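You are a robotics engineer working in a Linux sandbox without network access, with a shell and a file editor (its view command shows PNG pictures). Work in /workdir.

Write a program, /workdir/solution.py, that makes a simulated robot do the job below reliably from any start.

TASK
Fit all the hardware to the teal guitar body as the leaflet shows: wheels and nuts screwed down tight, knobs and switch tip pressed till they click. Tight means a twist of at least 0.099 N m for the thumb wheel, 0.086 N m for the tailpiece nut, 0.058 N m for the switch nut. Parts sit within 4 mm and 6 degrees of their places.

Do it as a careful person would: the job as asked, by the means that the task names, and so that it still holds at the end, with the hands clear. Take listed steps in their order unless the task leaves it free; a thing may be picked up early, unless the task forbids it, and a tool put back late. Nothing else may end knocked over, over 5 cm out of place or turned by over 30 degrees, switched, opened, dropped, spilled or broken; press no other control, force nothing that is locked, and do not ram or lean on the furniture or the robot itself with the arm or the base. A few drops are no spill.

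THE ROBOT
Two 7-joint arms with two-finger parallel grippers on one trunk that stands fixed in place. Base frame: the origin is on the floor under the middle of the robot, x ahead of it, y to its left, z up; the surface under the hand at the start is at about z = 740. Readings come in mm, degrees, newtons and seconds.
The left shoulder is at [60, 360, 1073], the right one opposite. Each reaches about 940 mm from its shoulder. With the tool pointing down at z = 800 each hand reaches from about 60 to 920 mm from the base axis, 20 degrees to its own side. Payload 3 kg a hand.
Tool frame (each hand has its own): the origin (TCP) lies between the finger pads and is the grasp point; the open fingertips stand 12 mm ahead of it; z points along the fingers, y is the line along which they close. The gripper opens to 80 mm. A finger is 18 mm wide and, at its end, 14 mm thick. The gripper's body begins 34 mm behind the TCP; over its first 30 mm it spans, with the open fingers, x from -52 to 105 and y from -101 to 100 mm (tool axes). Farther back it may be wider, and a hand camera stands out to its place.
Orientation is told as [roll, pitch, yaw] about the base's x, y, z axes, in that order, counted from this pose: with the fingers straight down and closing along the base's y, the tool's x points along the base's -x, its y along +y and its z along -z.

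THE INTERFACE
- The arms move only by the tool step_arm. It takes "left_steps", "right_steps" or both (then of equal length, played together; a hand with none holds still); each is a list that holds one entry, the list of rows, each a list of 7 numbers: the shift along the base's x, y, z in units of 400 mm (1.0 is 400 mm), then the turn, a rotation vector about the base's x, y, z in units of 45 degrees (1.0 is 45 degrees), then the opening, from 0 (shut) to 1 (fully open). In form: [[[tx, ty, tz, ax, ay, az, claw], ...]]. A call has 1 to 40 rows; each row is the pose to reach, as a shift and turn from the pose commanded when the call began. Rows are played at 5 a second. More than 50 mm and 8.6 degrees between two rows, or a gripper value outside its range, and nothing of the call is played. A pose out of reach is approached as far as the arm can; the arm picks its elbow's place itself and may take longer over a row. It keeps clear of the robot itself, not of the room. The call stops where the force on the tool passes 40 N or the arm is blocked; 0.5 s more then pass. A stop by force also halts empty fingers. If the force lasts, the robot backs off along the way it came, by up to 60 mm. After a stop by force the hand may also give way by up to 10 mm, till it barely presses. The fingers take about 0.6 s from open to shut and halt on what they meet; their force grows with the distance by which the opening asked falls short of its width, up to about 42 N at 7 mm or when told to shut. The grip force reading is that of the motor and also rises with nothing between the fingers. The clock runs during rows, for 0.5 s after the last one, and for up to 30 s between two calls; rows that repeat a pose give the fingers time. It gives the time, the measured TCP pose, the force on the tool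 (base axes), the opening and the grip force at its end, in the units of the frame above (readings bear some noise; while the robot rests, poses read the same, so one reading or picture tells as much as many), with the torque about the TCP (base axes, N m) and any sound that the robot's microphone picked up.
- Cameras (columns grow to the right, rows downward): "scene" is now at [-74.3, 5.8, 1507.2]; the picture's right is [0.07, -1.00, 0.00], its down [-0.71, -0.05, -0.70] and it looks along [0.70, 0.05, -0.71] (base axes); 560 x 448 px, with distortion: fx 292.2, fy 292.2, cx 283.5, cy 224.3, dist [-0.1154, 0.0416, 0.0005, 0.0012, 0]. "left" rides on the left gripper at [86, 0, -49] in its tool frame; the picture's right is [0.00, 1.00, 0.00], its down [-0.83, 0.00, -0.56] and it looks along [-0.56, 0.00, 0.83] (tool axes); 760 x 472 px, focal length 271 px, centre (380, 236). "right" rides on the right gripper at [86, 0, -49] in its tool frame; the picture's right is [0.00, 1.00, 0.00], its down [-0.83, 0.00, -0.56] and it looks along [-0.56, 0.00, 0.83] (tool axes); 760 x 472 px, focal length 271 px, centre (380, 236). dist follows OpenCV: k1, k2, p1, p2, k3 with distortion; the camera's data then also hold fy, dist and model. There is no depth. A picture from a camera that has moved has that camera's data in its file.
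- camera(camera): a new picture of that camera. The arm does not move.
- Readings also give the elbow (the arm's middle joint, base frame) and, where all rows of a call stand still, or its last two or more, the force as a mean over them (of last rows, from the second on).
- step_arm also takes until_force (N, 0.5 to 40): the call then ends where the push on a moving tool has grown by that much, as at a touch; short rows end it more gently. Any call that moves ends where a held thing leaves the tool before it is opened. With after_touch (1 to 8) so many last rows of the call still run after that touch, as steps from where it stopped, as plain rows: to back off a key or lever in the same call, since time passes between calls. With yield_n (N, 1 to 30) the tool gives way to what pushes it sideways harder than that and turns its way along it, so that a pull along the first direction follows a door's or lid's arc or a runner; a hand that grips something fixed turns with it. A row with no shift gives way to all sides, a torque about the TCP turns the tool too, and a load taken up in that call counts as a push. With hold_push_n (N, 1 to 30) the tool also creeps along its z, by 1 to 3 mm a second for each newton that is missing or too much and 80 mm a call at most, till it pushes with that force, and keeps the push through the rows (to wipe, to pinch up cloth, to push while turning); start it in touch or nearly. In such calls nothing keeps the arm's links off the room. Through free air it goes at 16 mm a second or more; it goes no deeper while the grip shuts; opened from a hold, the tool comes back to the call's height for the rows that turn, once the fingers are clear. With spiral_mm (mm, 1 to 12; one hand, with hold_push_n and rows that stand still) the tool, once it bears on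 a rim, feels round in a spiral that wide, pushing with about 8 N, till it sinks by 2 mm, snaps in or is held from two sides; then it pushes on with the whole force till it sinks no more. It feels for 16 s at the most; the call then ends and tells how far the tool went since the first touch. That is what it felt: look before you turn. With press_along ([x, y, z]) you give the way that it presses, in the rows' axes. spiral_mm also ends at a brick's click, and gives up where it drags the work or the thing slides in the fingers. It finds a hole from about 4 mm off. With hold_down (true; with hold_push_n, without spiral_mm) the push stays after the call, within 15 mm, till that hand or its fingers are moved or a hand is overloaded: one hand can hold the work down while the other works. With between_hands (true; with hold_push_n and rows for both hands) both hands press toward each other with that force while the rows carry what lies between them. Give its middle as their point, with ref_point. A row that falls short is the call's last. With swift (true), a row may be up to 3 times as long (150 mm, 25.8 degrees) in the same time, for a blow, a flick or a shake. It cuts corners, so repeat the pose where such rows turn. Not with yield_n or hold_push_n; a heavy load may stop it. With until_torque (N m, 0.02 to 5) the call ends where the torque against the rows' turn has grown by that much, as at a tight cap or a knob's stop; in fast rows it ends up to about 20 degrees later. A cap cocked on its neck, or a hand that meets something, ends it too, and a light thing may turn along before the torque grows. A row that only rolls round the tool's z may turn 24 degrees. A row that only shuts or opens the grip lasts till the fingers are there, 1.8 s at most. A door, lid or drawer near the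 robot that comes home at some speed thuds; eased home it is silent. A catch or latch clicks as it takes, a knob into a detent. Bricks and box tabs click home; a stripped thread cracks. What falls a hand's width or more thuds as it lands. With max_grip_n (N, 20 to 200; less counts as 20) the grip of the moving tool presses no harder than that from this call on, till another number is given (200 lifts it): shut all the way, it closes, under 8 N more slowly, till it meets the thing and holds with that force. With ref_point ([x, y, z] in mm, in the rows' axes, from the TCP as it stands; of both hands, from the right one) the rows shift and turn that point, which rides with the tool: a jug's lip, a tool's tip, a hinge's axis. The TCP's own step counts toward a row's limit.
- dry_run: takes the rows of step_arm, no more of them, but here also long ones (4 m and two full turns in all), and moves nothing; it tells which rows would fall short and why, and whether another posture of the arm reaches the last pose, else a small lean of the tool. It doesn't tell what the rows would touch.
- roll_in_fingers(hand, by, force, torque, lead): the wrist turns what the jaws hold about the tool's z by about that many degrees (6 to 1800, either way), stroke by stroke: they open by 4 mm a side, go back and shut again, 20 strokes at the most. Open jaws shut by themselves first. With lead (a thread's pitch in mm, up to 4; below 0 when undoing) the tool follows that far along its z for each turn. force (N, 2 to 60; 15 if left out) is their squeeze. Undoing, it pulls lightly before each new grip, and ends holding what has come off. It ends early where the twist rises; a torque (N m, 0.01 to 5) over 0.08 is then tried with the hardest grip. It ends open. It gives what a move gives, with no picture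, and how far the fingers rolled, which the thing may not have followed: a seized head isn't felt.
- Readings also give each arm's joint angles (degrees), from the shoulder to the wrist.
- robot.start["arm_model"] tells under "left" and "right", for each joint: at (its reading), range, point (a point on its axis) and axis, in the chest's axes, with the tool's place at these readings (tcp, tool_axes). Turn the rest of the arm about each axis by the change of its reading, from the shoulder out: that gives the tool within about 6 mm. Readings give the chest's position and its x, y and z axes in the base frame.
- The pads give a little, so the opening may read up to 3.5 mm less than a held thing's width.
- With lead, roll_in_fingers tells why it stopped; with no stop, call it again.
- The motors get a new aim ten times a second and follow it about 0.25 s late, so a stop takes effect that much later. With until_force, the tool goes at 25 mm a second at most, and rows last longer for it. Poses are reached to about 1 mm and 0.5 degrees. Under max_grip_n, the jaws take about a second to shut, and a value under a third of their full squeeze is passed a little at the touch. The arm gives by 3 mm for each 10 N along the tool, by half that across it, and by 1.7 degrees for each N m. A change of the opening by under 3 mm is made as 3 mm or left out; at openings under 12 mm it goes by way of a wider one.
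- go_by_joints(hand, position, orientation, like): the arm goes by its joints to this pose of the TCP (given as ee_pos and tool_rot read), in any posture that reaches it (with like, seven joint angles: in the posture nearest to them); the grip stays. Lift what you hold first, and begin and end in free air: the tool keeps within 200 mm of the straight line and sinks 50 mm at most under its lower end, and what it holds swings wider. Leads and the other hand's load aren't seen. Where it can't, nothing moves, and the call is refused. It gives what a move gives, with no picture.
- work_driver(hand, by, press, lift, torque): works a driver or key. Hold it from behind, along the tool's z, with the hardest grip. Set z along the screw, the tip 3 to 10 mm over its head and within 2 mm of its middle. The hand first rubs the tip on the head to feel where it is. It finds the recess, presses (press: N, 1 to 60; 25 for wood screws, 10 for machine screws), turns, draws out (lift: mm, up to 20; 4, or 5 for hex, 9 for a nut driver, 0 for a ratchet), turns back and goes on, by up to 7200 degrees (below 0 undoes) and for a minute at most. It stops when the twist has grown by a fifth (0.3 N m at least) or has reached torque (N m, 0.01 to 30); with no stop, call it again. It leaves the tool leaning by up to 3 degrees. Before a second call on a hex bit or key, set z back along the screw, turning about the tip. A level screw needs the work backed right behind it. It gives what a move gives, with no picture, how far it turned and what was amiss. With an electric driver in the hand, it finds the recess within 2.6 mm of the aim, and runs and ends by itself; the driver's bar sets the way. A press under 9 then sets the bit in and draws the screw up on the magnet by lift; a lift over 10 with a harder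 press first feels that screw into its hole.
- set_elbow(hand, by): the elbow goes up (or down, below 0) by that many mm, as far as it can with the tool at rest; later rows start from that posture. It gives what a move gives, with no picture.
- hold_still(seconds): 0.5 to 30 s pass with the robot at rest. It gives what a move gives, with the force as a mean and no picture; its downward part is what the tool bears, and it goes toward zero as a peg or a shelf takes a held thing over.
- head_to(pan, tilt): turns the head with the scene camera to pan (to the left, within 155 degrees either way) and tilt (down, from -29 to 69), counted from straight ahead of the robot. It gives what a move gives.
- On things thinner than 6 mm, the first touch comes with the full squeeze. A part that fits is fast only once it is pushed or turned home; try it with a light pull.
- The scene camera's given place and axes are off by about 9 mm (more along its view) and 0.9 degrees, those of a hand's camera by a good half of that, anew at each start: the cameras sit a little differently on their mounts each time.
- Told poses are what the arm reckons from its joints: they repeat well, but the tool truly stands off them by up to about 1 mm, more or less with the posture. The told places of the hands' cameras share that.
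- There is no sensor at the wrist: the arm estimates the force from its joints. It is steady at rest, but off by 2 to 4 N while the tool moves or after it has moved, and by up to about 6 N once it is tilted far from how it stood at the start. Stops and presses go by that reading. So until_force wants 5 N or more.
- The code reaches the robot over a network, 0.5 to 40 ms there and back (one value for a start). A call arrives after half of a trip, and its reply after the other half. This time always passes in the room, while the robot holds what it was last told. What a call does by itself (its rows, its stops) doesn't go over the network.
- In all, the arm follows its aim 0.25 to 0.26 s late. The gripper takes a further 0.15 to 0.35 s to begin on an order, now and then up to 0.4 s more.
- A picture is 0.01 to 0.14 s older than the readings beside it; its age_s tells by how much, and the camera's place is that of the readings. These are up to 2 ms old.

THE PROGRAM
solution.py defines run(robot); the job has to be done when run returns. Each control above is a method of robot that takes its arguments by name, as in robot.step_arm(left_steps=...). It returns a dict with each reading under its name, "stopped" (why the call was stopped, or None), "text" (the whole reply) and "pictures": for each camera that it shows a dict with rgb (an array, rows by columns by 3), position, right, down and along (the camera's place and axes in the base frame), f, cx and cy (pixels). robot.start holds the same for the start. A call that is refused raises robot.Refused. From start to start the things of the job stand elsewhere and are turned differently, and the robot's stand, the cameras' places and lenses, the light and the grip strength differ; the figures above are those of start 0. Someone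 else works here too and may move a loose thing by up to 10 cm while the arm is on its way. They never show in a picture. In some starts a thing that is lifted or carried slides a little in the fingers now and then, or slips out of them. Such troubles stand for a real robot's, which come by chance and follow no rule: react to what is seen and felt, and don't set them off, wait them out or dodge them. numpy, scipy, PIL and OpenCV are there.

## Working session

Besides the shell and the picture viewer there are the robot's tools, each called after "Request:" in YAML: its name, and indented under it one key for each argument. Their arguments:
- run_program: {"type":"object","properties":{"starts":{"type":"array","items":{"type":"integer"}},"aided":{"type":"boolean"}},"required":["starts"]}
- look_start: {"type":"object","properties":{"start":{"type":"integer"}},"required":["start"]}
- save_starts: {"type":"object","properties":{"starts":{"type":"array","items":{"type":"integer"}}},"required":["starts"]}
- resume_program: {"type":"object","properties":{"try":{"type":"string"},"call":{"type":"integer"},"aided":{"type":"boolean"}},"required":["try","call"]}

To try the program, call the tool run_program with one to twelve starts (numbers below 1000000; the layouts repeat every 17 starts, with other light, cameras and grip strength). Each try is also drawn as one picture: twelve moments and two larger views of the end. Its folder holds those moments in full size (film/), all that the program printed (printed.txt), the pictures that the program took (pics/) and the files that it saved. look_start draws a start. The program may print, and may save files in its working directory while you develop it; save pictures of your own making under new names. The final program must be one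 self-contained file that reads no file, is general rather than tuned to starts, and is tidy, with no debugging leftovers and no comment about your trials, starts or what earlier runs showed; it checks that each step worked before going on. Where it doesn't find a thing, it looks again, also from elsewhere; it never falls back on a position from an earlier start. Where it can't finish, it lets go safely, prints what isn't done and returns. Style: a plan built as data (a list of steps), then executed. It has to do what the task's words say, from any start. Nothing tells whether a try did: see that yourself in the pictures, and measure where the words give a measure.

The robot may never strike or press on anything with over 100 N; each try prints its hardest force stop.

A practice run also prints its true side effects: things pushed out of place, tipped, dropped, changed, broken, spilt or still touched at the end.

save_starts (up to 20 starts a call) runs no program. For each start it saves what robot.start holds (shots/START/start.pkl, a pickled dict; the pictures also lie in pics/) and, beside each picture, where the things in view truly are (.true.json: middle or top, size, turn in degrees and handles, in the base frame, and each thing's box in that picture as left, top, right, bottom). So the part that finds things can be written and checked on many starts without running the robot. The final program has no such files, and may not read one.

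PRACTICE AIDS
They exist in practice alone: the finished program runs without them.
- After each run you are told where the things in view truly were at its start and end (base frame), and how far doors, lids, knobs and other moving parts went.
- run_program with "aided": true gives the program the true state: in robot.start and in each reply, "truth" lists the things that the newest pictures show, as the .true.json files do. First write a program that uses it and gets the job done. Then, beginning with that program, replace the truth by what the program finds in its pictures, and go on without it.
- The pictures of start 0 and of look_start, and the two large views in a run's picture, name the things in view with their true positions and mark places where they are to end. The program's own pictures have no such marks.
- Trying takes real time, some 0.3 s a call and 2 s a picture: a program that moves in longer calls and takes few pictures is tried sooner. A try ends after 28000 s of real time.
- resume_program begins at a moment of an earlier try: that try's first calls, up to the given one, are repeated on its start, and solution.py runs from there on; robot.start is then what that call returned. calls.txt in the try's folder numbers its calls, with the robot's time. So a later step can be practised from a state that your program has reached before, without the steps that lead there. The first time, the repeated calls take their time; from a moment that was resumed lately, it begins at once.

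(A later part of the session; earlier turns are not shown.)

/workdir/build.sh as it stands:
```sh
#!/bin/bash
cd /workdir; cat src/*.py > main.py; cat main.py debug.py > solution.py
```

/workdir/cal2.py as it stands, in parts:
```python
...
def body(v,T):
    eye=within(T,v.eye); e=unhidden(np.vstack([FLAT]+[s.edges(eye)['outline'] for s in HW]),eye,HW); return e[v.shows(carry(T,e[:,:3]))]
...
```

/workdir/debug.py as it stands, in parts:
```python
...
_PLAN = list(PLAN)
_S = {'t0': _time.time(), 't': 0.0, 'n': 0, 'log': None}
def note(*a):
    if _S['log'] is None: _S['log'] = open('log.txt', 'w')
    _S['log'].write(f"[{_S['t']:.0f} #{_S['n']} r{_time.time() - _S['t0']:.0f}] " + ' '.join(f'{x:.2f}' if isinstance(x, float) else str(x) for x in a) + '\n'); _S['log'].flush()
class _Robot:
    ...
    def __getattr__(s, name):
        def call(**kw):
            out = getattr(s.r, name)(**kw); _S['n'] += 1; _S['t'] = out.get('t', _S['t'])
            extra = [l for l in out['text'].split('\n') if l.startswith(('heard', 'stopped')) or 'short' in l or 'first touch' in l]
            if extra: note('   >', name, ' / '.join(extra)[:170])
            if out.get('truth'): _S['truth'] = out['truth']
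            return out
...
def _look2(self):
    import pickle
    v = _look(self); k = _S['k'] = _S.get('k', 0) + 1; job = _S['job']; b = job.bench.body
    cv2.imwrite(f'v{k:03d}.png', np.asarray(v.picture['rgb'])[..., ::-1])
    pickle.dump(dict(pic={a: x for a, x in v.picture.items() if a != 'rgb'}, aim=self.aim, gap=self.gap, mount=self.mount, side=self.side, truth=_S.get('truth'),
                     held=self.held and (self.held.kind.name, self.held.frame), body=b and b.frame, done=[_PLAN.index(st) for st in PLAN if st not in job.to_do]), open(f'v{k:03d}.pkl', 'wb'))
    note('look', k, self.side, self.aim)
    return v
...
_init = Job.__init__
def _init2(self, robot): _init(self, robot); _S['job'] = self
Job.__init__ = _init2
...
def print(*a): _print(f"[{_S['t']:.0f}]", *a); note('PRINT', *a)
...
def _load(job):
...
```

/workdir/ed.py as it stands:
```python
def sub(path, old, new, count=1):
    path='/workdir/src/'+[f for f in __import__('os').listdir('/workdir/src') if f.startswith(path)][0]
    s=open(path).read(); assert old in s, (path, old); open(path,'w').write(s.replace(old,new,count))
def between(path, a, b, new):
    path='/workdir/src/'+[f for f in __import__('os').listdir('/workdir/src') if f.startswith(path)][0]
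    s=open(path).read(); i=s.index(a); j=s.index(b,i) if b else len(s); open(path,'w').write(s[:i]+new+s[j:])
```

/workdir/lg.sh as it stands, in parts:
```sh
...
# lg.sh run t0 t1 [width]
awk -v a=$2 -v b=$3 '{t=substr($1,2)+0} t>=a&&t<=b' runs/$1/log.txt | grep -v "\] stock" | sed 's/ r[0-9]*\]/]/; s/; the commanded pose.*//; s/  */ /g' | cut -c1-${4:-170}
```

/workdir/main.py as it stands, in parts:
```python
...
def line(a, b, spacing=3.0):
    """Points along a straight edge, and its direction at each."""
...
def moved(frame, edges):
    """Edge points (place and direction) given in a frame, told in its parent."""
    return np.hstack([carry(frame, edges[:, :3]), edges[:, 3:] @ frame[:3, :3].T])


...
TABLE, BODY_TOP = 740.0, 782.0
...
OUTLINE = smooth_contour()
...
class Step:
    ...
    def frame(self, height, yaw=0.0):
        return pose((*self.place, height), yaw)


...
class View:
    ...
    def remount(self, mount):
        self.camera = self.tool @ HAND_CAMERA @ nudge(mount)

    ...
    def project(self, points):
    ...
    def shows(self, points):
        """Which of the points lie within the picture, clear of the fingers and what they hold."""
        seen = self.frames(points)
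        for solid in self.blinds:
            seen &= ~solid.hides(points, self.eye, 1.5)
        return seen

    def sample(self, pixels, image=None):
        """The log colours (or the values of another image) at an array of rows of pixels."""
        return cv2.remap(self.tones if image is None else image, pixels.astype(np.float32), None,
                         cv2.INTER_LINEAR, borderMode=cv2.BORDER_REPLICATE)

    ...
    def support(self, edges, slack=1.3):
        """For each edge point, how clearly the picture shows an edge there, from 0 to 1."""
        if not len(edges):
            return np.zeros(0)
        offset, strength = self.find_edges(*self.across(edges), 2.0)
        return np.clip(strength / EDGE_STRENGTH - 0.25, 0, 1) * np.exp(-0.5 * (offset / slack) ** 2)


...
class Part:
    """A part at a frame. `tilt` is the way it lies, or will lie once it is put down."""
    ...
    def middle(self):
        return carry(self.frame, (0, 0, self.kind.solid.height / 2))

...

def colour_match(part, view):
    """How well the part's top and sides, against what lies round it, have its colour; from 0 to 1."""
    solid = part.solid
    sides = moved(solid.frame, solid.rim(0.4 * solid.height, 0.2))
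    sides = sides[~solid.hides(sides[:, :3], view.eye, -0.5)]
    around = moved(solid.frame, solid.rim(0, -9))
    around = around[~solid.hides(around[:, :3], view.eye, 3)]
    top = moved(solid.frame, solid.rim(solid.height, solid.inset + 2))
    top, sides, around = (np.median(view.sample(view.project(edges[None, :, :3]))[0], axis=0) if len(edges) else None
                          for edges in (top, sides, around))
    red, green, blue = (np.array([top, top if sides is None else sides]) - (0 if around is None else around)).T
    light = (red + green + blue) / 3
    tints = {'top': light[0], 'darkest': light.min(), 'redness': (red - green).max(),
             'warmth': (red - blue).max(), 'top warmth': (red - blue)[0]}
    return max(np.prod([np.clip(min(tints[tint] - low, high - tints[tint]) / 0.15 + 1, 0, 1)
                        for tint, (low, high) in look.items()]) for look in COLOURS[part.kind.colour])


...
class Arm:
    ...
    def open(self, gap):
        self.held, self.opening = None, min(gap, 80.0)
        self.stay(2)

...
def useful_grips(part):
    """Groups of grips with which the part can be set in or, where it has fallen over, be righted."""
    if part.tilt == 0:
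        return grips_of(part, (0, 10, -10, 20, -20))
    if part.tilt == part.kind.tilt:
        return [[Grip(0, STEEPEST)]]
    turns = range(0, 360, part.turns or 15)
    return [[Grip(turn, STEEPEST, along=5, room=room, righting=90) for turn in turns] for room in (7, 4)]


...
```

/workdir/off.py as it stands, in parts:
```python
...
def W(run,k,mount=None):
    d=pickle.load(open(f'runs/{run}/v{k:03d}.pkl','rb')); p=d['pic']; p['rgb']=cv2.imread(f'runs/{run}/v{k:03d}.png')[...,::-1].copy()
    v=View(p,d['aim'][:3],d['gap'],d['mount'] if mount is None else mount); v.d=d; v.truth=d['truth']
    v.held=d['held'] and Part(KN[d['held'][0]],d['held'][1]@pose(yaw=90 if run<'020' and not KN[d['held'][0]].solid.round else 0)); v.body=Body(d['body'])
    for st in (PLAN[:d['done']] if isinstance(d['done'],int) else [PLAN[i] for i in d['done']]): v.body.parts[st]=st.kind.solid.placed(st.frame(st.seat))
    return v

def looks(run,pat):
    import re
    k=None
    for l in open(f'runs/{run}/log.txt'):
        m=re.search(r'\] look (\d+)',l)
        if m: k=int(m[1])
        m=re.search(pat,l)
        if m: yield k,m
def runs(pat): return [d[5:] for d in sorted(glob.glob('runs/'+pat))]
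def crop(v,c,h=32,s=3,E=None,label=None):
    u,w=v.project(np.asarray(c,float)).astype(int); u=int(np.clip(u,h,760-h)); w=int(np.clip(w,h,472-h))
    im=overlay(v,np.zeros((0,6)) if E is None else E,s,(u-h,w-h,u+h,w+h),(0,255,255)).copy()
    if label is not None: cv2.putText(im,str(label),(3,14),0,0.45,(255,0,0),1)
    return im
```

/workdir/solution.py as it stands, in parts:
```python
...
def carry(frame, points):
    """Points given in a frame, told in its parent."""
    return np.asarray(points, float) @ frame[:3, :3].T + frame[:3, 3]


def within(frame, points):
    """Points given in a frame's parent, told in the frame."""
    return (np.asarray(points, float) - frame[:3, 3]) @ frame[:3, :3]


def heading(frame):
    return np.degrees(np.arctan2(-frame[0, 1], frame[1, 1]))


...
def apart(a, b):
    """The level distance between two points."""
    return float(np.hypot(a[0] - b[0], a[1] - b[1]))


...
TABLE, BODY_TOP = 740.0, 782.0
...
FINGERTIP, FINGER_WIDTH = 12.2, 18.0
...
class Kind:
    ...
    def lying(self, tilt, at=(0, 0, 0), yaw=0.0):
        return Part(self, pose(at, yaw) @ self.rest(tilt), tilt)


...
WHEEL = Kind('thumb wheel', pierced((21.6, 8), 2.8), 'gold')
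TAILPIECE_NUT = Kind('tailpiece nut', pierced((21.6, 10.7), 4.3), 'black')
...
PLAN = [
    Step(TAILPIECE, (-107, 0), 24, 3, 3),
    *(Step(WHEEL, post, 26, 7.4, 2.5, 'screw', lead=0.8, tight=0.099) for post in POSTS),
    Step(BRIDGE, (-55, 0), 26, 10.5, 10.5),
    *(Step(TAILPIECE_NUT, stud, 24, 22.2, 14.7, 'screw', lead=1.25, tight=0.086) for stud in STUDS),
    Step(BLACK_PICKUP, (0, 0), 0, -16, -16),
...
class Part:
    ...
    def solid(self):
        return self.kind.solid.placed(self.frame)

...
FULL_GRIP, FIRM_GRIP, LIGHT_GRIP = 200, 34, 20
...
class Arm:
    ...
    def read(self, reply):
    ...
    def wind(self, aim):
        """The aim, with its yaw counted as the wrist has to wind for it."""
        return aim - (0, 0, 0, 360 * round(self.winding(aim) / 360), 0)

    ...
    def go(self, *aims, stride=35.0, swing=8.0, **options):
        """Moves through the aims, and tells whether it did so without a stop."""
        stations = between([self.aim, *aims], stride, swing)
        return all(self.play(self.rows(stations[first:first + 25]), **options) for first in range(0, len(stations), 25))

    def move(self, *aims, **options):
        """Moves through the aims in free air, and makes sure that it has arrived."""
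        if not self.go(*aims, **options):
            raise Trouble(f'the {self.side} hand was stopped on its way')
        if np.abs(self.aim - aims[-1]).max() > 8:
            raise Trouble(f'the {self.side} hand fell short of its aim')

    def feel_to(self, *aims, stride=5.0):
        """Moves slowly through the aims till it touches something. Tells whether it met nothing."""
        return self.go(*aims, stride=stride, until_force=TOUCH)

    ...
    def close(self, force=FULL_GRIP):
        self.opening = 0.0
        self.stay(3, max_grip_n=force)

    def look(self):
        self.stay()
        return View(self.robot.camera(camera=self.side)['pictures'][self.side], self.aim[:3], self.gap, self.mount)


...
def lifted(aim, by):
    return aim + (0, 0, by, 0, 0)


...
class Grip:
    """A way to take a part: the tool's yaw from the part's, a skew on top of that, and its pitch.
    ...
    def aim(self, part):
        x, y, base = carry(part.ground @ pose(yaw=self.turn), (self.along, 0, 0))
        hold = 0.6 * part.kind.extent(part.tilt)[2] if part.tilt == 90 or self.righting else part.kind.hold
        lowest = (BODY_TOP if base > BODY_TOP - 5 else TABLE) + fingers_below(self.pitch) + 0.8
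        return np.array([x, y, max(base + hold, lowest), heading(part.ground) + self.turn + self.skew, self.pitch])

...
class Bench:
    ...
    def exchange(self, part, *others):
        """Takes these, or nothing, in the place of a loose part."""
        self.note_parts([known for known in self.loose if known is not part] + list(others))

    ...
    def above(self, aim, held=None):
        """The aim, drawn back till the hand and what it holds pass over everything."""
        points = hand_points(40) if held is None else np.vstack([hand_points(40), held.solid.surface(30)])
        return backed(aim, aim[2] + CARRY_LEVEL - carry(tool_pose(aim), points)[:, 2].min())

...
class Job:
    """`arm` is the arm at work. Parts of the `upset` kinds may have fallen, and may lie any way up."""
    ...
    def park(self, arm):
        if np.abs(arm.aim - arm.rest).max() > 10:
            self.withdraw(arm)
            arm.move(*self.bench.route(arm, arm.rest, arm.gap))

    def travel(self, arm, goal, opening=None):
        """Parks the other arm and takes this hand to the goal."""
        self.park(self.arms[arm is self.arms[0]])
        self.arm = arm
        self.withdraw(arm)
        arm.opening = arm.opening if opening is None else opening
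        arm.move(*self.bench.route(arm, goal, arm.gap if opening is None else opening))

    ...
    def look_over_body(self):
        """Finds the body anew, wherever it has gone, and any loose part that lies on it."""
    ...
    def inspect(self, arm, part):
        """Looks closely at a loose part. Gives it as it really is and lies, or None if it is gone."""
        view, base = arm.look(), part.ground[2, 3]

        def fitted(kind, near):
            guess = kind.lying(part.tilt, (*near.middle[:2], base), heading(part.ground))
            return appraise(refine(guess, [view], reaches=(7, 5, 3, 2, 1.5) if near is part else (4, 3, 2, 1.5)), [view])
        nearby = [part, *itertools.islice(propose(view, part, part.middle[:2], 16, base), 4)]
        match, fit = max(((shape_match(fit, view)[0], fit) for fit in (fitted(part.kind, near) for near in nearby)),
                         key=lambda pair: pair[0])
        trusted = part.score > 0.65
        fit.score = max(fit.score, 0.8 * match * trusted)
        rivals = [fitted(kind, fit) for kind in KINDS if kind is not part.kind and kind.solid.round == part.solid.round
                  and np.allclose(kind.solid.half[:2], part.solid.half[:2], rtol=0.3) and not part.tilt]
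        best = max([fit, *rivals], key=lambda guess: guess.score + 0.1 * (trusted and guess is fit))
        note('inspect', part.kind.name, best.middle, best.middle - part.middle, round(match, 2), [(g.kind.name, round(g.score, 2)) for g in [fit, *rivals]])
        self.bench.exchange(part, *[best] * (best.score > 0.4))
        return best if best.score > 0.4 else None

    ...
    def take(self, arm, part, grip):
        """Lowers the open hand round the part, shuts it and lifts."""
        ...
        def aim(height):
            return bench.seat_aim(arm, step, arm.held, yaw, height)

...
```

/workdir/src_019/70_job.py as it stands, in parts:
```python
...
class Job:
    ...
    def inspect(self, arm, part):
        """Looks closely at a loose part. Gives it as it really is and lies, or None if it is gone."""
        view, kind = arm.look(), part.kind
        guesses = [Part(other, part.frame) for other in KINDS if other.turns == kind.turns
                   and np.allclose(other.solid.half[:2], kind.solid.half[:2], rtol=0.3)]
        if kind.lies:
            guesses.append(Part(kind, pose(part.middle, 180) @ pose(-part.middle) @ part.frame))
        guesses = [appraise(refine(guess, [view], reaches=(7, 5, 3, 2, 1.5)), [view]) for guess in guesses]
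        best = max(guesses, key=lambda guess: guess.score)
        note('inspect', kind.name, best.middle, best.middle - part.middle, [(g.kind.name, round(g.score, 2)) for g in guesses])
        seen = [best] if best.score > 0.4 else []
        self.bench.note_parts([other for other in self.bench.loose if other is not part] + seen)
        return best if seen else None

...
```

```bash
cd /workdir && for k in 4 7 9 10; do echo == $k; grep -v "\] stock\|track\|stroke\|\] look\|in place" runs/020_start$k/log.txt | sed 's/ r[0-9]*\]/]/; s/; the commanded pose.*//; s/  */ /g; s/Grip(turn=/(/; s/pitch=//; s/skew=//; s/along=//; s/room=//; s/righting=//' | tail -n +5 | cut -c1-170 | tail -$([ $k = 10 ] && echo 12 || echo 52); done
```

```text
== 4
[235 #180] PRINT black pickup: the fingers did not get hold of the black pickup; looking again
[241 #185] body anew [495.6 10.8 782.2] -83.56 0.83
[268 #209] which way black pickup 90 [0.44, -1]
[268 #209] way black pickup [435.6 320.5 758.9] 90 left (0, 50, 0.0, 5, 7, 90) [465.2 284.5 763.9 -60. -30. ]
[277 #214] inspect black pickup [434.8 319.7 758.9] [-0.8 -0.9 0. ] 0.41 [('black pickup', 0.41)]
[282 #216] took black pickup [ 0.4 0.4 -0.1 -0. 0. ] 71.00
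[284 #217] PRINT black pickup: the fingers did not get hold of the black pickup; looking again
[290 #222] body anew [495.6 10.8 781.9] -83.52 0.84
[321 #250] which way black pickup 90 [0.0, 0.01]
[321 #250] way black pickup [435.6 322. 758.4] 90 left (0, 50, 0.0, 5, 7, 90) [465.2 284.5 763.9 -60. -30. ]
[329 #255] inspect black pickup [438.5 320.2 758.4] [ 2.9 -1.8 -0. ] 0.08 [('black pickup', 0.0)]
[348 #272] which way black pickup 90 [0.03, 0.64]
[348 #272] way black pickup [394.1 385.6 758.4] 90 left (0, 50, 0.0, 5, 7, 90) [465.2 284.5 763.9 -60. -30. ]
[357 #277] inspect black pickup [394.3 384.6 758.1] [ 0.2 -1.1 -0.2] 0.77 [('black pickup', 0.77)]
[362 #279] took black pickup [-0.8 0.9 0.3 0.4 0.1] 70.00
[374 #283] > step_arm stopped in row 20 (left hand): the force on the tool changed by as much as was asked
[388 #297] which way black pickup 0 [0.73, -1]
[388 #297] way black pickup [465.1 281.1 755.2] 0 left (270, 0, 0, 0, 7, 0) None
[393 #302] inspect black pickup [465.5 281.1 755.1] [ 0.4 0. -0.2] 0.83 [('black pickup', 0.83), ('gold pickup', 0.0)]
[398 #304] took black pickup [ 0.5 -0. -0.1 0.2 0. ] 37.60
[402 #309] hold 0.82 [-0.5 -0.1 0. ] [0.1 0. 0.6] 37.60
[408 #312] lowered True -16.18 [-0.2 0.1 -0.2 0.1 -0.2] -1.40
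[412 #318] DONE black pickup
[412 #318] way gold pickup [557.3 365.6 755.1] 180 left (0, 50, 0.0, 5, 7, 90) [520.8 281.1 766.5 30. -30. ]
[419 #323] inspect gold pickup [556.8 365. 755.1] [-0.5 -0.6 -0. ] 0.88 [('gold pickup', 0.88)]
[424 #325] took gold pickup [ 0.1 0.3 0. -0.2 0.5] 70.00
[442 #339] way gold pickup [522.4 282. 758.7] 90 left (0, 50, 0.0, 5, 7, 90) [519.8 282.1 763.9 0. -30. ]
[450 #344] inspect gold pickup [522.2 281.9 758.5] [-0.2 -0.1 -0.1] 0.83 [('gold pickup', 0.83)]
[455 #346] took gold pickup [ 0.1 0. 0.5 -0.3 0.3] 70.00
[472 #360] FLIPPED gold pickup 180
[490 #376] which way gold pickup 0 [0.01, -1]
[490 #376] way gold pickup [520.3 281.1 754.9] 180 left (90, 0, 0, 0, 7, 0) [522.6 282.1 771.3 30. -0. ]
[496 #381] inspect gold pickup [519.9 281.2 754.9] [-0.4 0.1 -0.1] 0.92 [('gold pickup', 0.92)]
[500 #383] took gold pickup [-0.4 0. 0.3 -0. -0.2] 37.60
[510 #387] > step_arm stopped in row 18 (left hand): the force on the tool changed by as much as was asked
[531 #408] which way gold pickup 0 [0.0, -1]
[531 #408] way gold pickup [524. 282.3 754.9] 180 left (180, 50, 0.0, 5, 7, 90) [520.8 281.1 766.5 30. -30. ]
[546 #416] inspect gold pickup [523.7 282.5 754.8] [-0.4 0.2 -0.1] 0.85 [('gold pickup', 0.85)]
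[550 #418] took gold pickup [ 0.2 -0.5 -0.2 0.6 -0.1] 70.00
[582 #440] which way gold pickup 90 [0.19, 0.01]
[582 #440] way gold pickup [521.7 282. 758.8] 90 left (0, 50, 0.0, 5, 7, 90) [519.8 282.1 763.9 0. -30. ]
[588 #445] inspect gold pickup [521.5 282. 758.7] [-0.2 -0.1 -0.1] 0.82 [('gold pickup', 0.82)]
[593 #447] took gold pickup [ 0.3 0.2 -0.3 -0.3 0.2] 70.00
[626 #469] which way gold pickup 0 [0.32, -1]
[626 #469] way gold pickup [522.7 281.6 754.9] 0 left (270, 0, 0, 0, 7, 0) None
[631 #474] inspect gold pickup [522.1 281.6 755.2] [-0.5 0. 0.3] 0.91 [('gold pickup', 0.91), ('black pickup', 0.0)]
[636 #476] took gold pickup [-0.1 -0.2 0.3 0.2 0.4] 37.60
[641 #481] hold 0.83 [ 0.1 -0.2 -0.5] [-0.1 -0. 0.3] 37.60
[647 #484] lowered True -15.57 [-0. 0.2 0.4 -0.4 0.1] 0.40
[652 #490] DONE gold pickup
[657 #492] PRINT All the hardware is fitted.
[657 #492] real 1727.32
== 7
[75 #52] way switch ring [ 569.5 -323.5 759.2] 0 right (0, 0, 0, 0, 7, 0) None
[84 #57] inspect switch ring [ 569.9 -323.3 759.3] [0.4 0.2 0.1] 0.79 [('switch ring', 0.79)]
[88 #59] took switch ring [ 0.1 0. -0. 0.1 0.2] 34.50
[95 #64] hold 0.69 [ 0.2 -0.1 -0.4] [-0. 0.2 0. ] 34.50
[98 #67] lowered True 5.95 [ 0.3 -0.9 0.4 -0.2 0.1] -0.80
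[103 #73] DONE switch ring
[103 #73] way switch nut [ 647. -382.5 744. ] 180 right (120, 50, 0.0, 5, 7, 90) [ 662.7 -314.2 757.8 120. -30. ]
[113 #78] inspect switch nut [ 646.7 -382.9 744. ] [-0.3 -0.4 0. ] 0.67 [('switch nut', 0.67)]
[118 #80] took switch nut [-0.4 0.3 0.6 -0.5 -0.2] 19.80
[140 #94] way switch nut [ 652.3 -309.9 750. ] 90 right (180, 0, 0, 0, 7, 0) [ 685.5 -277.1 753.3 90. -0. ]
[147 #99] inspect switch nut [ 653.6 -310.6 750. ] [ 1.3 -0.8 0. ] 0.59 [('switch nut', 0.59)]
[151 #101] took switch nut [-0.1 0.5 0.1 -0.1 -0.2] 19.50
[170 #115] way switch nut [ 583.7 -308. 750. ] 90 right (0, -28, -50, 0, 7, 0) [ 657.5 -305.1 756.1 120. -28. ]
[180 #120] inspect switch nut [ 593.8 -306.7 750. ] [10.1 1.3 -0. ] 0.30 [('switch nut', 0.16)]
[186 #129] way switch nut [ 692.7 -278.8 750. ] 90 right (0, 0, 0, 0, 7, 0) [ 657.5 -305.1 753.3 -60. -0. ]
[194 #134] inspect switch nut [ 684.6 -281.9 750. ] [-8. -3.1 -0. ] 0.42 [('switch nut', 0.42)]
[194 #134] way switch nut [ 684.6 -281.9 750. ] 90 right (0, 0, 0, 0, 7, 0) [ 657.5 -305.1 753.3 -60. -0. ]
[200 #140] inspect switch nut [ 684.4 -281.3 750. ] [-0.2 0.6 0. ] 0.45 [('switch nut', 0.45)]
[204 #142] took switch nut [-0.1 -0.1 -0.3 -0. -0.1] 19.50
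[222 #156] way switch nut [ 665.2 -305.2 750. ] 90 right (0, 50, 0.0, 5, 7, 90) [ 683.2 -281.1 755.9 60. -30. ]
[230 #161] inspect switch nut [ 664.5 -305.2 750. ] [-0.7 -0. -0. ] 0.65 [('switch nut', 0.65)]
[235 #163] took switch nut [ 0.3 0.4 -0.2 -0.6 -0.1] 19.80
[255 #177] PRINT Stopping: the switch nut could not be picked up.
[260 #179] PRINT Not done: switch nut, switch tip
[260 #179] real 803.96
== 9
[292 #263] > dry_run left hand would fall short: row 2, 3, 4 (row 2: joint 1 at its end (1 is at the shoulder); short by 14.0 mm and 0.0 degrees; another posture of the a
[292 #264] > dry_run left hand would fall short: row 4 (row 4: joint 1, 7 at its end (1 is at the shoulder); short by 26.0 mm and 16.0 degrees; another posture of the arm
[292 #265] > dry_run left hand would fall short: row 4 (row 4: joint 1, 7 at its end (1 is at the shoulder); short by 48.0 mm and 18.0 degrees; another posture of the arm
[292 #266] > dry_run left hand would fall short: row 3, 4 (row 3: joint 1, 7 at its end (1 is at the shoulder); short by 63.0 mm and 0.0 degrees; another posture of the a
[292 #267] > dry_run left hand would fall short: row 3, 4 (row 3: joint 1, 7 at its end (1 is at the shoulder); short by 71.0 mm and 0.0 degrees; another posture of the a
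[292 #268] > dry_run left hand would fall short: row 3, 4 (row 3: joint 1, 7 at its end (1 is at the shoulder); short by 73.0 mm and 0.0 degrees; another posture of the a
[292 #269] > dry_run left hand would fall short: row 3, 4, 5 (row 3: joint 1, 7 at its end (1 is at the shoulder); short by 68.0 mm and 0.0 degrees; another posture of th
[292 #270] > dry_run left hand would fall short: row 2 (row 2: joint 1, 7 at its end (1 is at the shoulder); short by 24.0 mm and 13.0 degrees; another posture of the arm
[292 #271] > dry_run left hand would fall short: row 3, 4 (row 3: joint 1 at its end (1 is at the shoulder); short by 42.0 mm and 29.0 degrees; another posture of the arm
[292 #272] > dry_run left hand would fall short: row 3, 4 (row 3: joint 1, 7 at its end (1 is at the shoulder); short by 15.0 mm and 10.0 degrees; another posture of the 
[292 #273] > dry_run left hand would fall short: row 3, 4 (row 3: joint 1, 7 at its end (1 is at the shoulder); short by 17.0 mm and 11.0 degrees; another posture of the 
[292 #274] > dry_run left hand would fall short: row 3, 4, 5 (row 3: joint 1, 7 at its end (1 is at the shoulder); short by 18.0 mm and 13.0 degrees; another posture of t
[292 #275] > dry_run left hand would fall short: row 2, 3, 4 (row 2: joint 1 at its end (1 is at the shoulder); short by 68.0 mm and 0.0 degrees; another posture of the a
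[292 #276] > dry_run left hand would fall short: row 2, 3, 4 (row 2: joint 1 at its end (1 is at the shoulder); short by 14.0 mm and 0.0 degrees; another posture of the a
[292 #277] > dry_run left hand would fall short: row 4 (row 4: joint 1, 7 at its end (1 is at the shoulder); short by 26.0 mm and 16.0 degrees; another posture of the arm
[292 #278] > dry_run left hand would fall short: row 4 (row 4: joint 1, 7 at its end (1 is at the shoulder); short by 48.0 mm and 18.0 degrees; another posture of the arm
[292 #279] > dry_run left hand would fall short: row 3, 4 (row 3: joint 1, 7 at its end (1 is at the shoulder); short by 63.0 mm and 0.0 degrees; another posture of the a
[292 #280] > dry_run left hand would fall short: row 3, 4 (row 3: joint 1, 7 at its end (1 is at the shoulder); short by 71.0 mm and 0.0 degrees; another posture of the a
[292 #281] > dry_run left hand would fall short: row 3, 4 (row 3: joint 1, 7 at its end (1 is at the shoulder); short by 73.0 mm and 0.0 degrees; another posture of the a
[292 #282] > dry_run left hand would fall short: row 3, 4, 5 (row 3: joint 1, 7 at its end (1 is at the shoulder); short by 68.0 mm and 0.0 degrees; another posture of th
[292 #282] PRINT gold pickup: no way is clear for the left hand; looking again
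[296 #286] body anew [551. 12.4 782.5] -85.15 0.88
[296 #287] > dry_run left hand would fall short: row 2 (row 2: joint 1, 7 at its end (1 is at the shoulder); short by 25.0 mm and 13.0 degrees; another posture of the arm
[296 #288] > dry_run left hand would fall short: row 2, 3, 4 (row 2: joint 1 at its end (1 is at the shoulder); short by 4.0 mm and 2.0 degrees; another posture of the ar
[296 #289] > dry_run left hand would fall short: row 3, 4 (row 3: joint 1, 7 at its end (1 is at the shoulder); short by 15.0 mm and 10.0 degrees; another posture of the 
[296 #290] > dry_run left hand would fall short: row 3, 4 (row 3: joint 1, 7 at its end (1 is at the shoulder); short by 17.0 mm and 11.0 degrees; another posture of the 
[296 #291] > dry_run left hand would fall short: row 3, 4, 5 (row 3: joint 1, 7 at its end (1 is at the shoulder); short by 18.0 mm and 13.0 degrees; another posture of t
[296 #292] > dry_run left hand would fall short: row 2, 3, 4 (row 2: joint 1 at its end (1 is at the shoulder); short by 69.0 mm and 0.0 degrees; another posture of the a
[296 #293] > dry_run left hand would fall short: row 2, 3, 4 (row 2: joint 1 at its end (1 is at the shoulder); short by 15.0 mm and 0.0 degrees; another posture of the a
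[296 #294] > dry_run left hand would fall short: row 4 (row 4: joint 1, 7 at its end (1 is at the shoulder); short by 26.0 mm and 16.0 degrees; another posture of the arm
[296 #295] > dry_run left hand would fall short: row 4 (row 4: joint 1, 7 at its end (1 is at the shoulder); short by 48.0 mm and 18.0 degrees; another posture of the arm
[296 #296] > dry_run left hand would fall short: row 3, 4 (row 3: joint 1, 7 at its end (1 is at the shoulder); short by 63.0 mm and 1.0 degrees; another posture of the a
[296 #297] > dry_run left hand would fall short: row 3, 4 (row 3: joint 1, 7 at its end (1 is at the shoulder); short by 72.0 mm and 0.0 degrees; another posture of the a
[296 #298] > dry_run left hand would fall short: row 3, 4 (row 3: joint 1, 7 at its end (1 is at the shoulder); short by 73.0 mm and 1.0 degrees; another posture of the a
[296 #299] > dry_run left hand would fall short: row 3, 4, 5 (row 3: joint 1, 7 at its end (1 is at the shoulder); short by 69.0 mm and 0.0 degrees; another posture of th
[296 #300] > dry_run left hand would fall short: row 2 (row 2: joint 1, 7 at its end (1 is at the shoulder); short by 25.0 mm and 13.0 degrees; another posture of the arm
[296 #301] > dry_run left hand would fall short: row 2, 3, 4 (row 2: joint 1 at its end (1 is at the shoulder); short by 4.0 mm and 2.0 degrees; another posture of the ar
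[296 #302] > dry_run left hand would fall short: row 3, 4 (row 3: joint 1, 7 at its end (1 is at the shoulder); short by 15.0 mm and 10.0 degrees; another posture of the 
[296 #303] > dry_run left hand would fall short: row 3, 4 (row 3: joint 1, 7 at its end (1 is at the shoulder); short by 17.0 mm and 11.0 degrees; another posture of the 
[296 #304] > dry_run left hand would fall short: row 3, 4, 5 (row 3: joint 1, 7 at its end (1 is at the shoulder); short by 18.0 mm and 13.0 degrees; another posture of t
[296 #305] > dry_run left hand would fall short: row 2, 3, 4 (row 2: joint 1 at its end (1 is at the shoulder); short by 69.0 mm and 0.0 degrees; another posture of the a
[296 #306] > dry_run left hand would fall short: row 2, 3, 4 (row 2: joint 1 at its end (1 is at the shoulder); short by 15.0 mm and 0.0 degrees; another posture of the a
[296 #307] > dry_run left hand would fall short: row 4 (row 4: joint 1, 7 at its end (1 is at the shoulder); short by 26.0 mm and 16.0 degrees; another posture of the arm
[296 #308] > dry_run left hand would fall short: row 4 (row 4: joint 1, 7 at its end (1 is at the shoulder); short by 48.0 mm and 18.0 degrees; another posture of the arm
[296 #309] > dry_run left hand would fall short: row 3, 4 (row 3: joint 1, 7 at its end (1 is at the shoulder); short by 63.0 mm and 1.0 degrees; another posture of the a
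[296 #310] > dry_run left hand would fall short: row 3, 4 (row 3: joint 1, 7 at its end (1 is at the shoulder); short by 72.0 mm and 0.0 degrees; another posture of the a
[296 #311] > dry_run left hand would fall short: row 3, 4 (row 3: joint 1, 7 at its end (1 is at the shoulder); short by 73.0 mm and 1.0 degrees; another posture of the a
[296 #312] > dry_run left hand would fall short: row 3, 4, 5 (row 3: joint 1, 7 at its end (1 is at the shoulder); short by 69.0 mm and 0.0 degrees; another posture of th
[296 #312] PRINT gold pickup: no way is clear for the left hand; looking again
[296 #312] PRINT Stopping: the gold pickup could not be fitted.
[302 #314] PRINT Not done: gold pickup, black knob, black knob
[302 #314] real 885.45
== 10
[320 #202] inspect tailpiece nut [ 648.6 -286.2 745.3] [ 0.4 0.2 -0. ] 0.79 [('tailpiece nut', 0.79), ('thumb wheel', 0.0), ('switch nut', 0.0), ('cream knob', 0.0), ('bl
[324 #204] took tailpiece nut [ 0.1 0.5 0. -0. 0. ] 20.90
[328 #207] > step_arm stopped in row 10 (right hand): the held thing left the tool
[328 #207] PRINT tailpiece nut: the tailpiece nut has left the fingers; looking again
[331 #211] body anew [560. -12.9 782.2] -89.98 0.91
[359 #235] way tailpiece nut [555.7 -18.6 792.8] 90 right (0, 50, 0.0, 5, 7, 90) [568.8 283.3 755.9 -0. -30. ]
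[366 #240] inspect tailpiece nut [559.3 -21. 792.8] [ 3.6 -2.4 -0. ] 0.45 [('tailpiece nut', 0.45)]
[371 #242] took tailpiece nut [ 1.2 0.1 4.2 -0.4 0.2] 0.00
[372 #243] PRINT tailpiece nut: the fingers did not get hold of the tailpiece nut; looking again
[372 #243] PRINT Stopping: the tailpiece nut could not be fitted.
[378 #247] PRINT Not done: tailpiece nut, switch tip
[378 #247] real 1180.93
```

```bash
cd /workdir && grep "\] look" runs/020_start10/log.txt | tail -9 | cut -c1-100; cat > t25.py <<'E'
from off import *
ims=[]
ks=[int(l.split()[4]) for l in open('runs/020_start10/log.txt') if '] look' in l][-7:]
for k in (ks[0],ks[1],ks[2],ks[-1]):
    v=W('020_start10',k); ims.append(crop(v,(561,-18,777),100,2,label=k))
print([t for t in v.truth if t['name']=='tailpiece nut'])
cv2.imwrite('/tmp/o.png',np.hstack(ims)[...,::-1])
E
python3 t25.py
```

```text
[312 #197 r1025] look 24 right [600.2  95.  835.9 157.   -0.1]
[320 #202 r1042] look 25 right [ 648.5 -287.4  795.5    0.1   -0.1]
[331 #211 r1076] look 26 right [565.2 -12.5 909.9   0.    9.7]
[341 #217 r1096] look 27 left [519.2  93.6 836.2 -63.1   0.3]
[344 #221 r1106] look 28 left [ 518.9   94.4  835.5 -122.9   -0.3]
[348 #225 r1113] look 29 left [519.1  93.5 836.6 -51.3   0.1]
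[350 #229 r1120] look 30 left [510.8  67.9 917.4  -0.   10.2]
[359 #235 r1138] look 31 right [583.1 -32.3 888.7   0.   24.8]
[366 #240 r1152] look 32 right [555.1 -73.4 839.4 -90.5  50.1]
[{'name': 'tailpiece nut', 'centre': [561.0, -18.0, 777.0], 'size': [22.0, 22.0, 11.0], 'yaw': 180.0, 'tilt': 90, 'foot_top_z': [762.0, 793.0]}, {'name': 'tailpiece nut', 'centre': [601.0, 95.0, 802.0], 'size': [22.0, 22.0, 11.0], 'yaw': -161.0, 'tilt': 0, 'foot_top_z': [797.0, 808.0]}]
```

View /tmp/o.png

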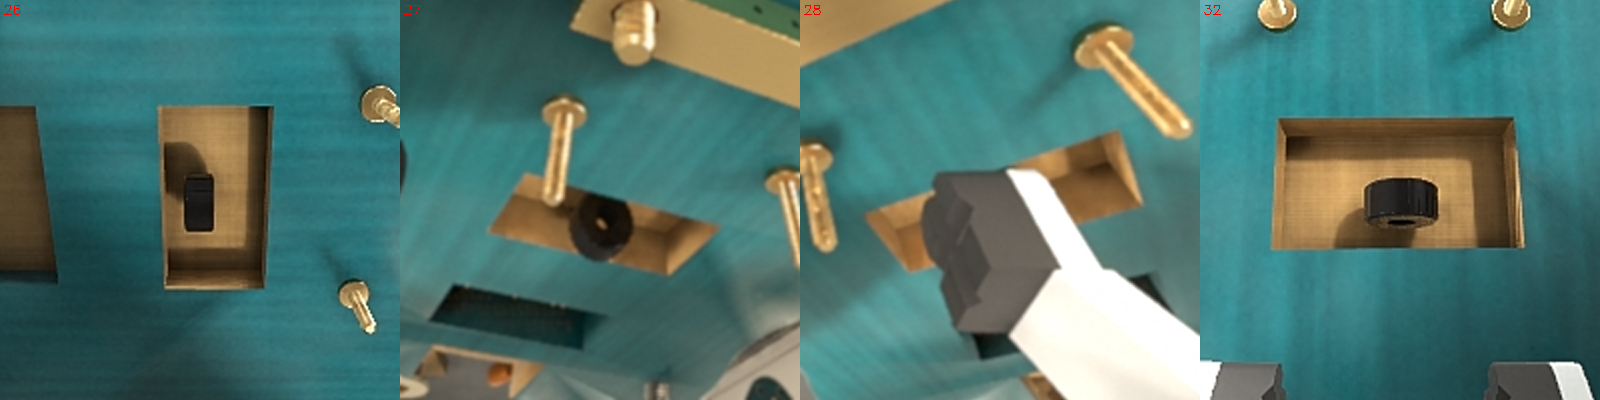

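```bash
cd /workdir && grep -v "\] stock\|track\|stroke\|in place" runs/020_start9/log.txt | sed 's/ r[0-9]*\]/]/; s/; the commanded pose.*//; s/  */ /g; s/Grip(turn=/(/; s/pitch=//; s/skew=//; s/along=//; s/room=//; s/righting=//' | awk '{t=substr($1,2)+0} t>=225 && t<=288' | awk '!/dry_run/ || (n++<2)' | cut -c1-200 | head -40; ls runs/020_start9 | head -8; sed -n '228,236p' runs/020_start9/calls.txt | cut -c1-200
```

```text
[228 #174] look 34 left [505. 325.3 916.8 0.5 9.9]
[230 #178] look 35 left [576.3 225.2 889.3 -0.5 25. ]
[234 #182] look 36 left [539. 277.6 836. 20.3 0. ]
[240 #186] look 37 left [ 539.4 277.5 836.3 -160.2 0.2]
[240 #186] which way gold pickup 90 [0.02, 0.12]
[240 #186] way gold pickup [539.3 277.1 758.6] 90 left (0, 50, 0.0, 5, 7, 90) [540.9 282.2 763.9 -0. -30. ]
[250 #191] look 38 left [587.4 304.2 804.2 29.2 49.9]
[250 #191] inspect gold pickup [540.6 276.6 758.5] [ 1.3 -0.4 -0. ] 0.36 [('gold pickup', 0.36)]
[254 #196] look 39 left [505.3 327.4 916.8 0.2 10.1]
[256 #200] look 40 left [577.1 226.7 889.1 -0.4 25.1]
[260 #204] look 41 left [539.1 277. 836.3 20. 0. ]
[266 #208] look 42 left [ 539. 276.6 836.4 -159.8 0. ]
[266 #208] which way gold pickup 90 [0.02, 0.12]
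[266 #208] way gold pickup [539.1 276.7 758.5] 90 left (0, 50, 0.0, 5, 7, 90) [540.9 282.2 763.9 0. -30. ]
[275 #213] look 43 left [587.9 302.5 804.3 27.6 50. ]
[275 #213] inspect gold pickup [540.6 276.8 758.5] [ 1.5 0.2 -0.1] 0.37 [('gold pickup', 0.37)]
[281 #218] look 44 left [505.9 326.6 916.4 -0.2 10. ]
[283 #222] look 45 left [576. 226.6 889.2 0.1 24.9]
[283 #222] PRINT gold pickup: the gold pickup could not be picked up; looking again
[288 #226] look 46 left [557.8 12.2 909.8 0.1 9.9]
[288 #226] body anew [551.1 12. 782.5] -85.12 0.88
[288 #227] > dry_run left hand would fall short: row 2 (row 2: joint 1, 7 at its end (1 is at the shoulder); short by 25.0 mm and 13.0 degrees; another posture of the arm reaches the last pos
[288 #228] > dry_run left hand would fall short: row 2, 3, 4 (row 2: joint 1 at its end (1 is at the shoulder); short by 3.0 mm and 2.0 degrees; another posture of the arm reaches the last po
[288 #252] PRINT gold pickup: no way is clear for the left hand; looking again
calls.txt
film
film.png
log.txt
pics
printed.txt
solution.py
state0083.pkl
228 289.1 s dry_run
229 289.1 s dry_run
230 289.2 s dry_run
231 289.2 s dry_run
232 289.3 s dry_run
233 289.3 s dry_run
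234 289.3 s dry_run
235 289.4 s dry_run
236 289.4 s dry_run
```

```bash
cd /workdir && cat > /tmp/e.py <<'E'
from ed import *
sub('70',"self.bench.exchange(part, *[best] * (best.score > 0.4))\n        return best if best.score > 0.4 else None","seen = [best] if best.score > 0.4 else []\n        self.bench.exchange(part, *seen)\n        return best if seen else None")
s=open('/workdir/debug.py').read()
s=s.replace("def _init2(self, robot): _init(self, robot); _S['job'] = self","def _init2(self, robot): _init(self, robot); _S['job'] = self; self.to_do = list(_PLAN)")
s=s.replace("done=[_PLAN.index(st) for st in PLAN if st not in job.to_do]","done=[_PLAN.index(st) for st in _PLAN if st not in job.to_do]")
s=s.replace("note('look', k, self.side, self.aim)","note('look', k, self.side, self.aim, np.round(_S.get(self.side, 0)).astype(int))")
s=s.replace("            if out.get('truth')","            for side in ('left', 'right'): _S[side] = out.get(side + '_joint angles', _S.get(side, 0))\n            if out.get('truth')")
s=s.replace("or 'short' in l or","or ('short' in l and name != 'dry_run') or")
open('/workdir/debug.py','w').write(s)
E
python3 /tmp/e.py; ./build.sh; cat >> solution.py <<'E'
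RESUME='/workdir/runs/020_start9/state0083.pkl'
def run(robot):
    robot=_Robot(robot); r=robot.hold_still(seconds=0.5); robot.start=r
    job=Job(robot); _load(job); job.to_do=list(_PLAN); L,R=job.arms; b=job.bench
    print('joints',r['left_joint angles'],r['left_elbow'],L.aim, 'R',r['right_joint angles'])
    try:
        r=robot.go_by_joints(hand='left',position=list(r['left_ee_pos']),orientation=list(r['left_tool_rot']),like=[0,0,0,115,0,64,0]); L.read(r)
        print('after',r['left_joint angles'],r['left_elbow'],L.aim,r['text'][:200])
    except Exception as e: print('refused',e)
    job.park(L); print('parked',_S['left'])
    def truth(name,near):
        R.look(); t=min((t for t in _S['truth'] if t['name']==name),key=lambda t:apart(t['centre'],near)); return within(b.body.frame,t['centre']),t['tilt']
    job.look_over_body()
    for kind,at,y0,cx in ((WHEEL,(540,-352),24,0),(TAILPIECE_NUT,(465,-415),-24,82)):
        p=kind.lying(0,(*at,TABLE)); b.loose=[p]; g=Grip(0); aim=R.wind(g.aim(p)); job.travel(R,b.above(aim),36); job.take(R,p,g)
        yaw=heading(b.body.frame)+90
        def A(x,y,z): return R.wind(np.r_[carry(b.body.frame,(x,y,z)),yaw,0])
        job.travel(R,A(cx,y0,60)); R.feel_to(A(cx,y0,13.5)); R.open(30); R.move(A(cx,y0,60)); job.look_over_body()
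        job.travel(R,A(cx,0,60),80)
        for push in (4,10):
            (x,y,z),tilt=truth(kind.name,carry(b.body.frame,(cx,y0,0))); print(kind.name,'lies',x,y,z,tilt)
            R.close(LIGHT_GRIP); R.move(A(cx,y,20)); R.feel_to(A(cx,y,-16+kind.solid.height+FINGERTIP-3),stride=2); print('touch',within(b.body.frame,R.aim[:3]),R.push)
            goal=A(cx,y-np.sign(y0)*12,0); goal[2]=R.aim[2]
            R.go(goal,stride=2,hold_push_n=push); print('dragged',within(b.body.frame,R.aim[:3]),R.push)
            R.go(lifted(R.aim,25)); R.opening=80; R.move(A(cx,0,60))
        print('end',truth(kind.name,carry(b.body.frame,(cx,0,0))), [t['centre'] for t in _S['truth'] if 'body' in t['name']])
E
```

```text
(no output)
```

Request:
resume_program:
  try: "020_start9"
  call: 226
  aided: true

```text
start 9: the program ran to its end; ended at 441 s after 86 calls; force stops 1, the hardest at 40 N; side effects: none; picture: runs/021_start9/film.png
truly, at the start (base frame, mm): guitar body middle [551.0, 7.0, 775.0], turned -85.0 degrees; gold pickup middle [463.0, 392.0, 755.0], turned 29.0 degrees; pickup ring middle [617.0, 263.0, 744.0], turned -91.0 degrees; black pickup middle [420.0, 251.0, 755.0], turned 89.0 degrees; pickup ring middle [599.0, 440.0, 744.0], turned 42.0 degrees; guitar bridge middle [769.0, 415.0, 747.0], turned -38.0 degrees; tailpiece middle [700.0, 396.0, 746.0], turned -4.0 degrees; switch ring middle [625.0, -338.0, 759.0], turned -108.0 degrees; thumb wheel middle [540.0, -352.0, 744.0], turned 126.0 degrees; tailpiece nut middle [698.0, -441.0, 745.0], turned 137.0 degrees; thumb wheel middle [476.0, -305.0, 744.0], turned -42.0 degrees; tailpiece nut middle [465.0, -415.0, 745.0], turned -147.0 degrees; cream knob middle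 [458.0, -357.0, 748.0], turned 69.0 degrees; cream knob middle [481.0, -234.0, 748.0], turned 175.0 degrees; black knob middle [647.0, -405.0, 748.0], turned 170.0 degrees; black knob middle [559.0, -287.0, 748.0], turned 101.0 degrees
truly, at the end (base frame, mm): guitar body middle [551.0, 7.0, 775.0], turned -85.0 degrees; gold pickup middle [544.0, 278.0, 762.0], turned -154.0 degrees; pickup ring middle [619.0, 262.0, 744.0], turned -90.0 degrees; black pickup middle [415.0, 251.0, 755.0], turned 87.0 degrees; pickup ring middle [599.0, 440.0, 744.0], turned 42.0 degrees; guitar bridge middle [769.0, 415.0, 747.0], turned -38.0 degrees; tailpiece middle [700.0, 396.0, 746.0], turned -4.0 degrees; switch ring middle [625.0, -338.0, 759.0], turned -108.0 degrees; thumb wheel middle [564.0, 12.0, 770.0], turned 131.0 degrees; tailpiece nut middle [698.0, -441.0, 745.0], turned 137.0 degrees; thumb wheel middle [476.0, -305.0, 744.0], turned -42.0 degrees; tailpiece nut middle [547.0, -69.0, 771.0], turned -142.0 degrees; cream knob middle [458.0, -357.0, 748.0], turned 69.0 degrees; cream knob middle [481.0, -234.0, 748.0], turned 175.0 degrees; black knob middle [647.0, -405.0, 748.0], turned 170.0 degrees; black knob middle [559.0, -287.0, 748.0], turned 101.0 degrees
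[289] joints [160.2, -46.5, -117.1, 104.6, -38.4, 65.5, 58.0] [325.2, 376.9, 1262.8] [557.8  12.3 909.7   0.1   9.9] R [-25.8, -33.7, -11.5, 161.9, -8.1, 51.4, -30.4]
[293] after [31.2, 25.4, 2.7, 106.6, 5.2, 56.5, 30.7] [238.0, 248.1, 1323.3] [557.8  12.  909.9   0.2  10.1] t: 293.1
left_ee_pos: [557.8, 12.0, 909.9]
left_tool_rot: [0.1, 10.1, 0.2]
left_ft_force: [0.6, 0.6, -0.1]
left_ft_torque: [0.07, 0.2, 0.11]
left_finger_gap: 80.1
left_finger_force: 0.1
left_joint ang
[297] parked [-7.4, -37.5, -31.0, 160.9, -22.3, 54.7, -19.7]
[347] thumb wheel lies -0.02651648043244735 23.950739698885293 -12.378936257747 0
[356] touch [-0.3 24.1  4.4] 2.2
[358] dragged [-0.  12.2  4.3] 2.5
[361] thumb wheel lies -0.1952779025951341 21.95787250322312 -12.378936257747 0
[370] touch [-0.2 21.2  4.5] 0.6
[372] dragged [ 0.1 14.4  4.2] 9.6
[374] end (array([  1. ,  12.8, -12.4]), 0) [[551.0, 7.0, 775.0]]
[414] tailpiece nut lies 81.10360808087091 -25.15853416230346 -11.477408762635037 0
[423] touch [ 81.9 -25.    7.1] 0.7
[425] dragged [ 82.9 -13.9   7.3] 4.3
[428] tailpiece nut lies 81.52850777951664 -20.176620802125395 -11.477408762635037 0
[436] touch [ 82.7 -20.2   7.1] 2.1
[438] dragged [81.  -9.6  7.2] 9.7
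[441] end (array([ 80.3, -11. , -11.5]), 0) [[551.0, 7.0, 775.0]]
```

```bash
cd /workdir
cat > t25.py <<'E'
from off import *
import collections
def plain(v,body):
    pts=carry(body.frame,OUTLINE[:,:3]*(1.35,1.5,0)+(0,0,TABLE-BODY_TOP)); pts=pts[v.shows(pts)]
    return np.median(v.sample(v.project(pts[None]))[0],axis=0),len(pts)
src=open('main.py').read()
D=collections.defaultdict(list)
import inspect as I, main
code=I.getsource(colour_match).replace("def colour_match(part, view)","def cm(part, view, ref)").replace("(0 if around is None else around)","ref").replace("    return max(np","    return tints, max(np")
exec(code)
for r in runs('019_start*'):
    ref={}
    n=len(glob.glob(f'runs/{r}/v*.pkl'))
    for k in (1,3):
        v=W(r,k); v.body=W(r,9).body; ref[v.d['side']]=plain(v,v.body)[0]
    out=[]
    for k,m in looks(r,r'in place'):
        v=W(r,k); t,c=plain(v,v.body) if k%4==0 else (None,0)
        if c>20: out.append(t-ref[v.d['side']])
        for st,s in v.body.parts.items():
            p=Part(st.kind,v.body.frame@st.frame(st.seat))
            if v.shows(p.middle[None])[0] and np.linalg.norm(v.eye-p.middle)<200 and k%3==0: D[st.kind.name].append(cm(p,v,ref[v.d['side']])[1])
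    print(r,ref['left'],ref['right'],'drift',np.mean(out,0),np.std(out,0))
for k,x in D.items(): print(k,len(x),np.percentile(x,(5,20,50)))
# neck pocket depth
for r in runs('019_start[1235]'):
    v=W(r,2); v.body=W(r,9).body; v.remount(W(r,9).d['mount'] if W(r,9).d['side']=='left' else W(r,10).d['mount']); 
    for k in (2,4):
        v=W(r,k); side=v.d['side']; v.remount([w for w in map(lambda j:W(r,j),range(5,11)) if w.d['side']==side][0].d['mount']); B=W(r,9).body
        sc=[(round(v.support(moved(B.frame,np.vstack([line((125,-22,-d),(125,22,-d)),line((130,27,-d),(170,27,-d)),line((130,-27,-d),(170,-27,-d))]))).mean(),2),d) for d in range(8,28)]
        print(r,k,sorted(sc)[-3:])
E
python3 t25.py
```

```text
019_start0 [4.92 4.9  4.91] [4.86 4.8  4.76] drift [-0.2  -0.06 -0.1 ] [0.33 0.15 0.21]
019_start1 [4.76 4.71 4.52] [4.72 4.66 4.58] drift [0.08 0.16 0.2 ] [0.27 0.15 0.12]
019_start10 [4.68 4.64 4.54] [4.72 4.71 4.66] drift [0.12 0.25 0.25] [0.25 0.11 0.1 ]
019_start11 [4.76 4.72 4.64] [4.74 4.69 4.6 ] drift [-0.08 -0.01  0.01] [0.2  0.11 0.09]
019_start12 [4.81 4.82 4.79] [4.67 4.66 4.62] drift [-0.37 -0.16 -0.12] [0.13 0.05 0.05]
019_start13 [4.9  4.85 4.79] [5.09 5.07 4.99] drift [-0.57 -0.2  -0.15] [0.09 0.14 0.14]
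019_start14 [4.41 4.43 4.39] [4.66 4.63 4.57] drift [0.01 0.25 0.29] [0.16 0.21 0.22]
019_start15 [4.6  4.5  4.38] [4.65 4.59 4.47] drift [0.01 0.04 0.04] [0.21 0.15 0.15]
019_start16 [4.71 4.76 4.73] [4.95 4.85 4.78] drift [-0.21 -0.03  0.02] [0.14 0.07 0.06]
019_start2 [4.69 4.61 4.55] [4.55 4.5  4.42] drift [-0.1   0.08  0.11] [0.1  0.02 0.05]
019_start5 [4.5  4.51 4.42] [4.61 4.63 4.57] drift [0.3  0.47 0.5 ] [0.26 0.2  0.2 ]
019_start8 [4.58 4.57 4.46] [4.54 4.48 4.38] drift [0.1  0.19 0.17] [0.21 0.2  0.21]
tailpiece 75 [0.2 1.  1. ]
thumb wheel 130 [0.48 1.   1.  ]
bridge 56 [0.25 0.77 1.  ]
tailpiece nut 67 [0.44 1.   1.  ]
black pickup 26 [0.   0.65 1.  ]
gold pickup 24 [0. 1. 1.]
switch ring 17 [0.   0.09 0.88]
switch nut 8 [0.16 0.5  0.6 ]
cream knob 22 [1. 1. 1.]
black knob 3 [1. 1. 1.]
pickup ring 11 [0.15 0.82 1.  ]
019_start1 2 [(np.float64(0.6), 23), (np.float64(0.69), 21), (np.float64(0.69), 22)]
019_start1 4 [(np.float64(0.06), 15), (np.float64(0.06), 16), (np.float64(0.07), 13)]
019_start2 2 [(np.float64(0.65), 21), (np.float64(0.72), 22), (np.float64(0.72), 23)]
019_start2 4 [(np.float64(0.06), 25), (np.float64(0.06), 26), (np.float64(0.06), 27)]
019_start5 2 [(np.float64(0.54), 14), (np.float64(0.55), 11), (np.float64(0.59), 27)]
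019_start5 4 [(np.float64(0.2), 23), (np.float64(0.21), 19), (np.float64(0.21), 21)]
```

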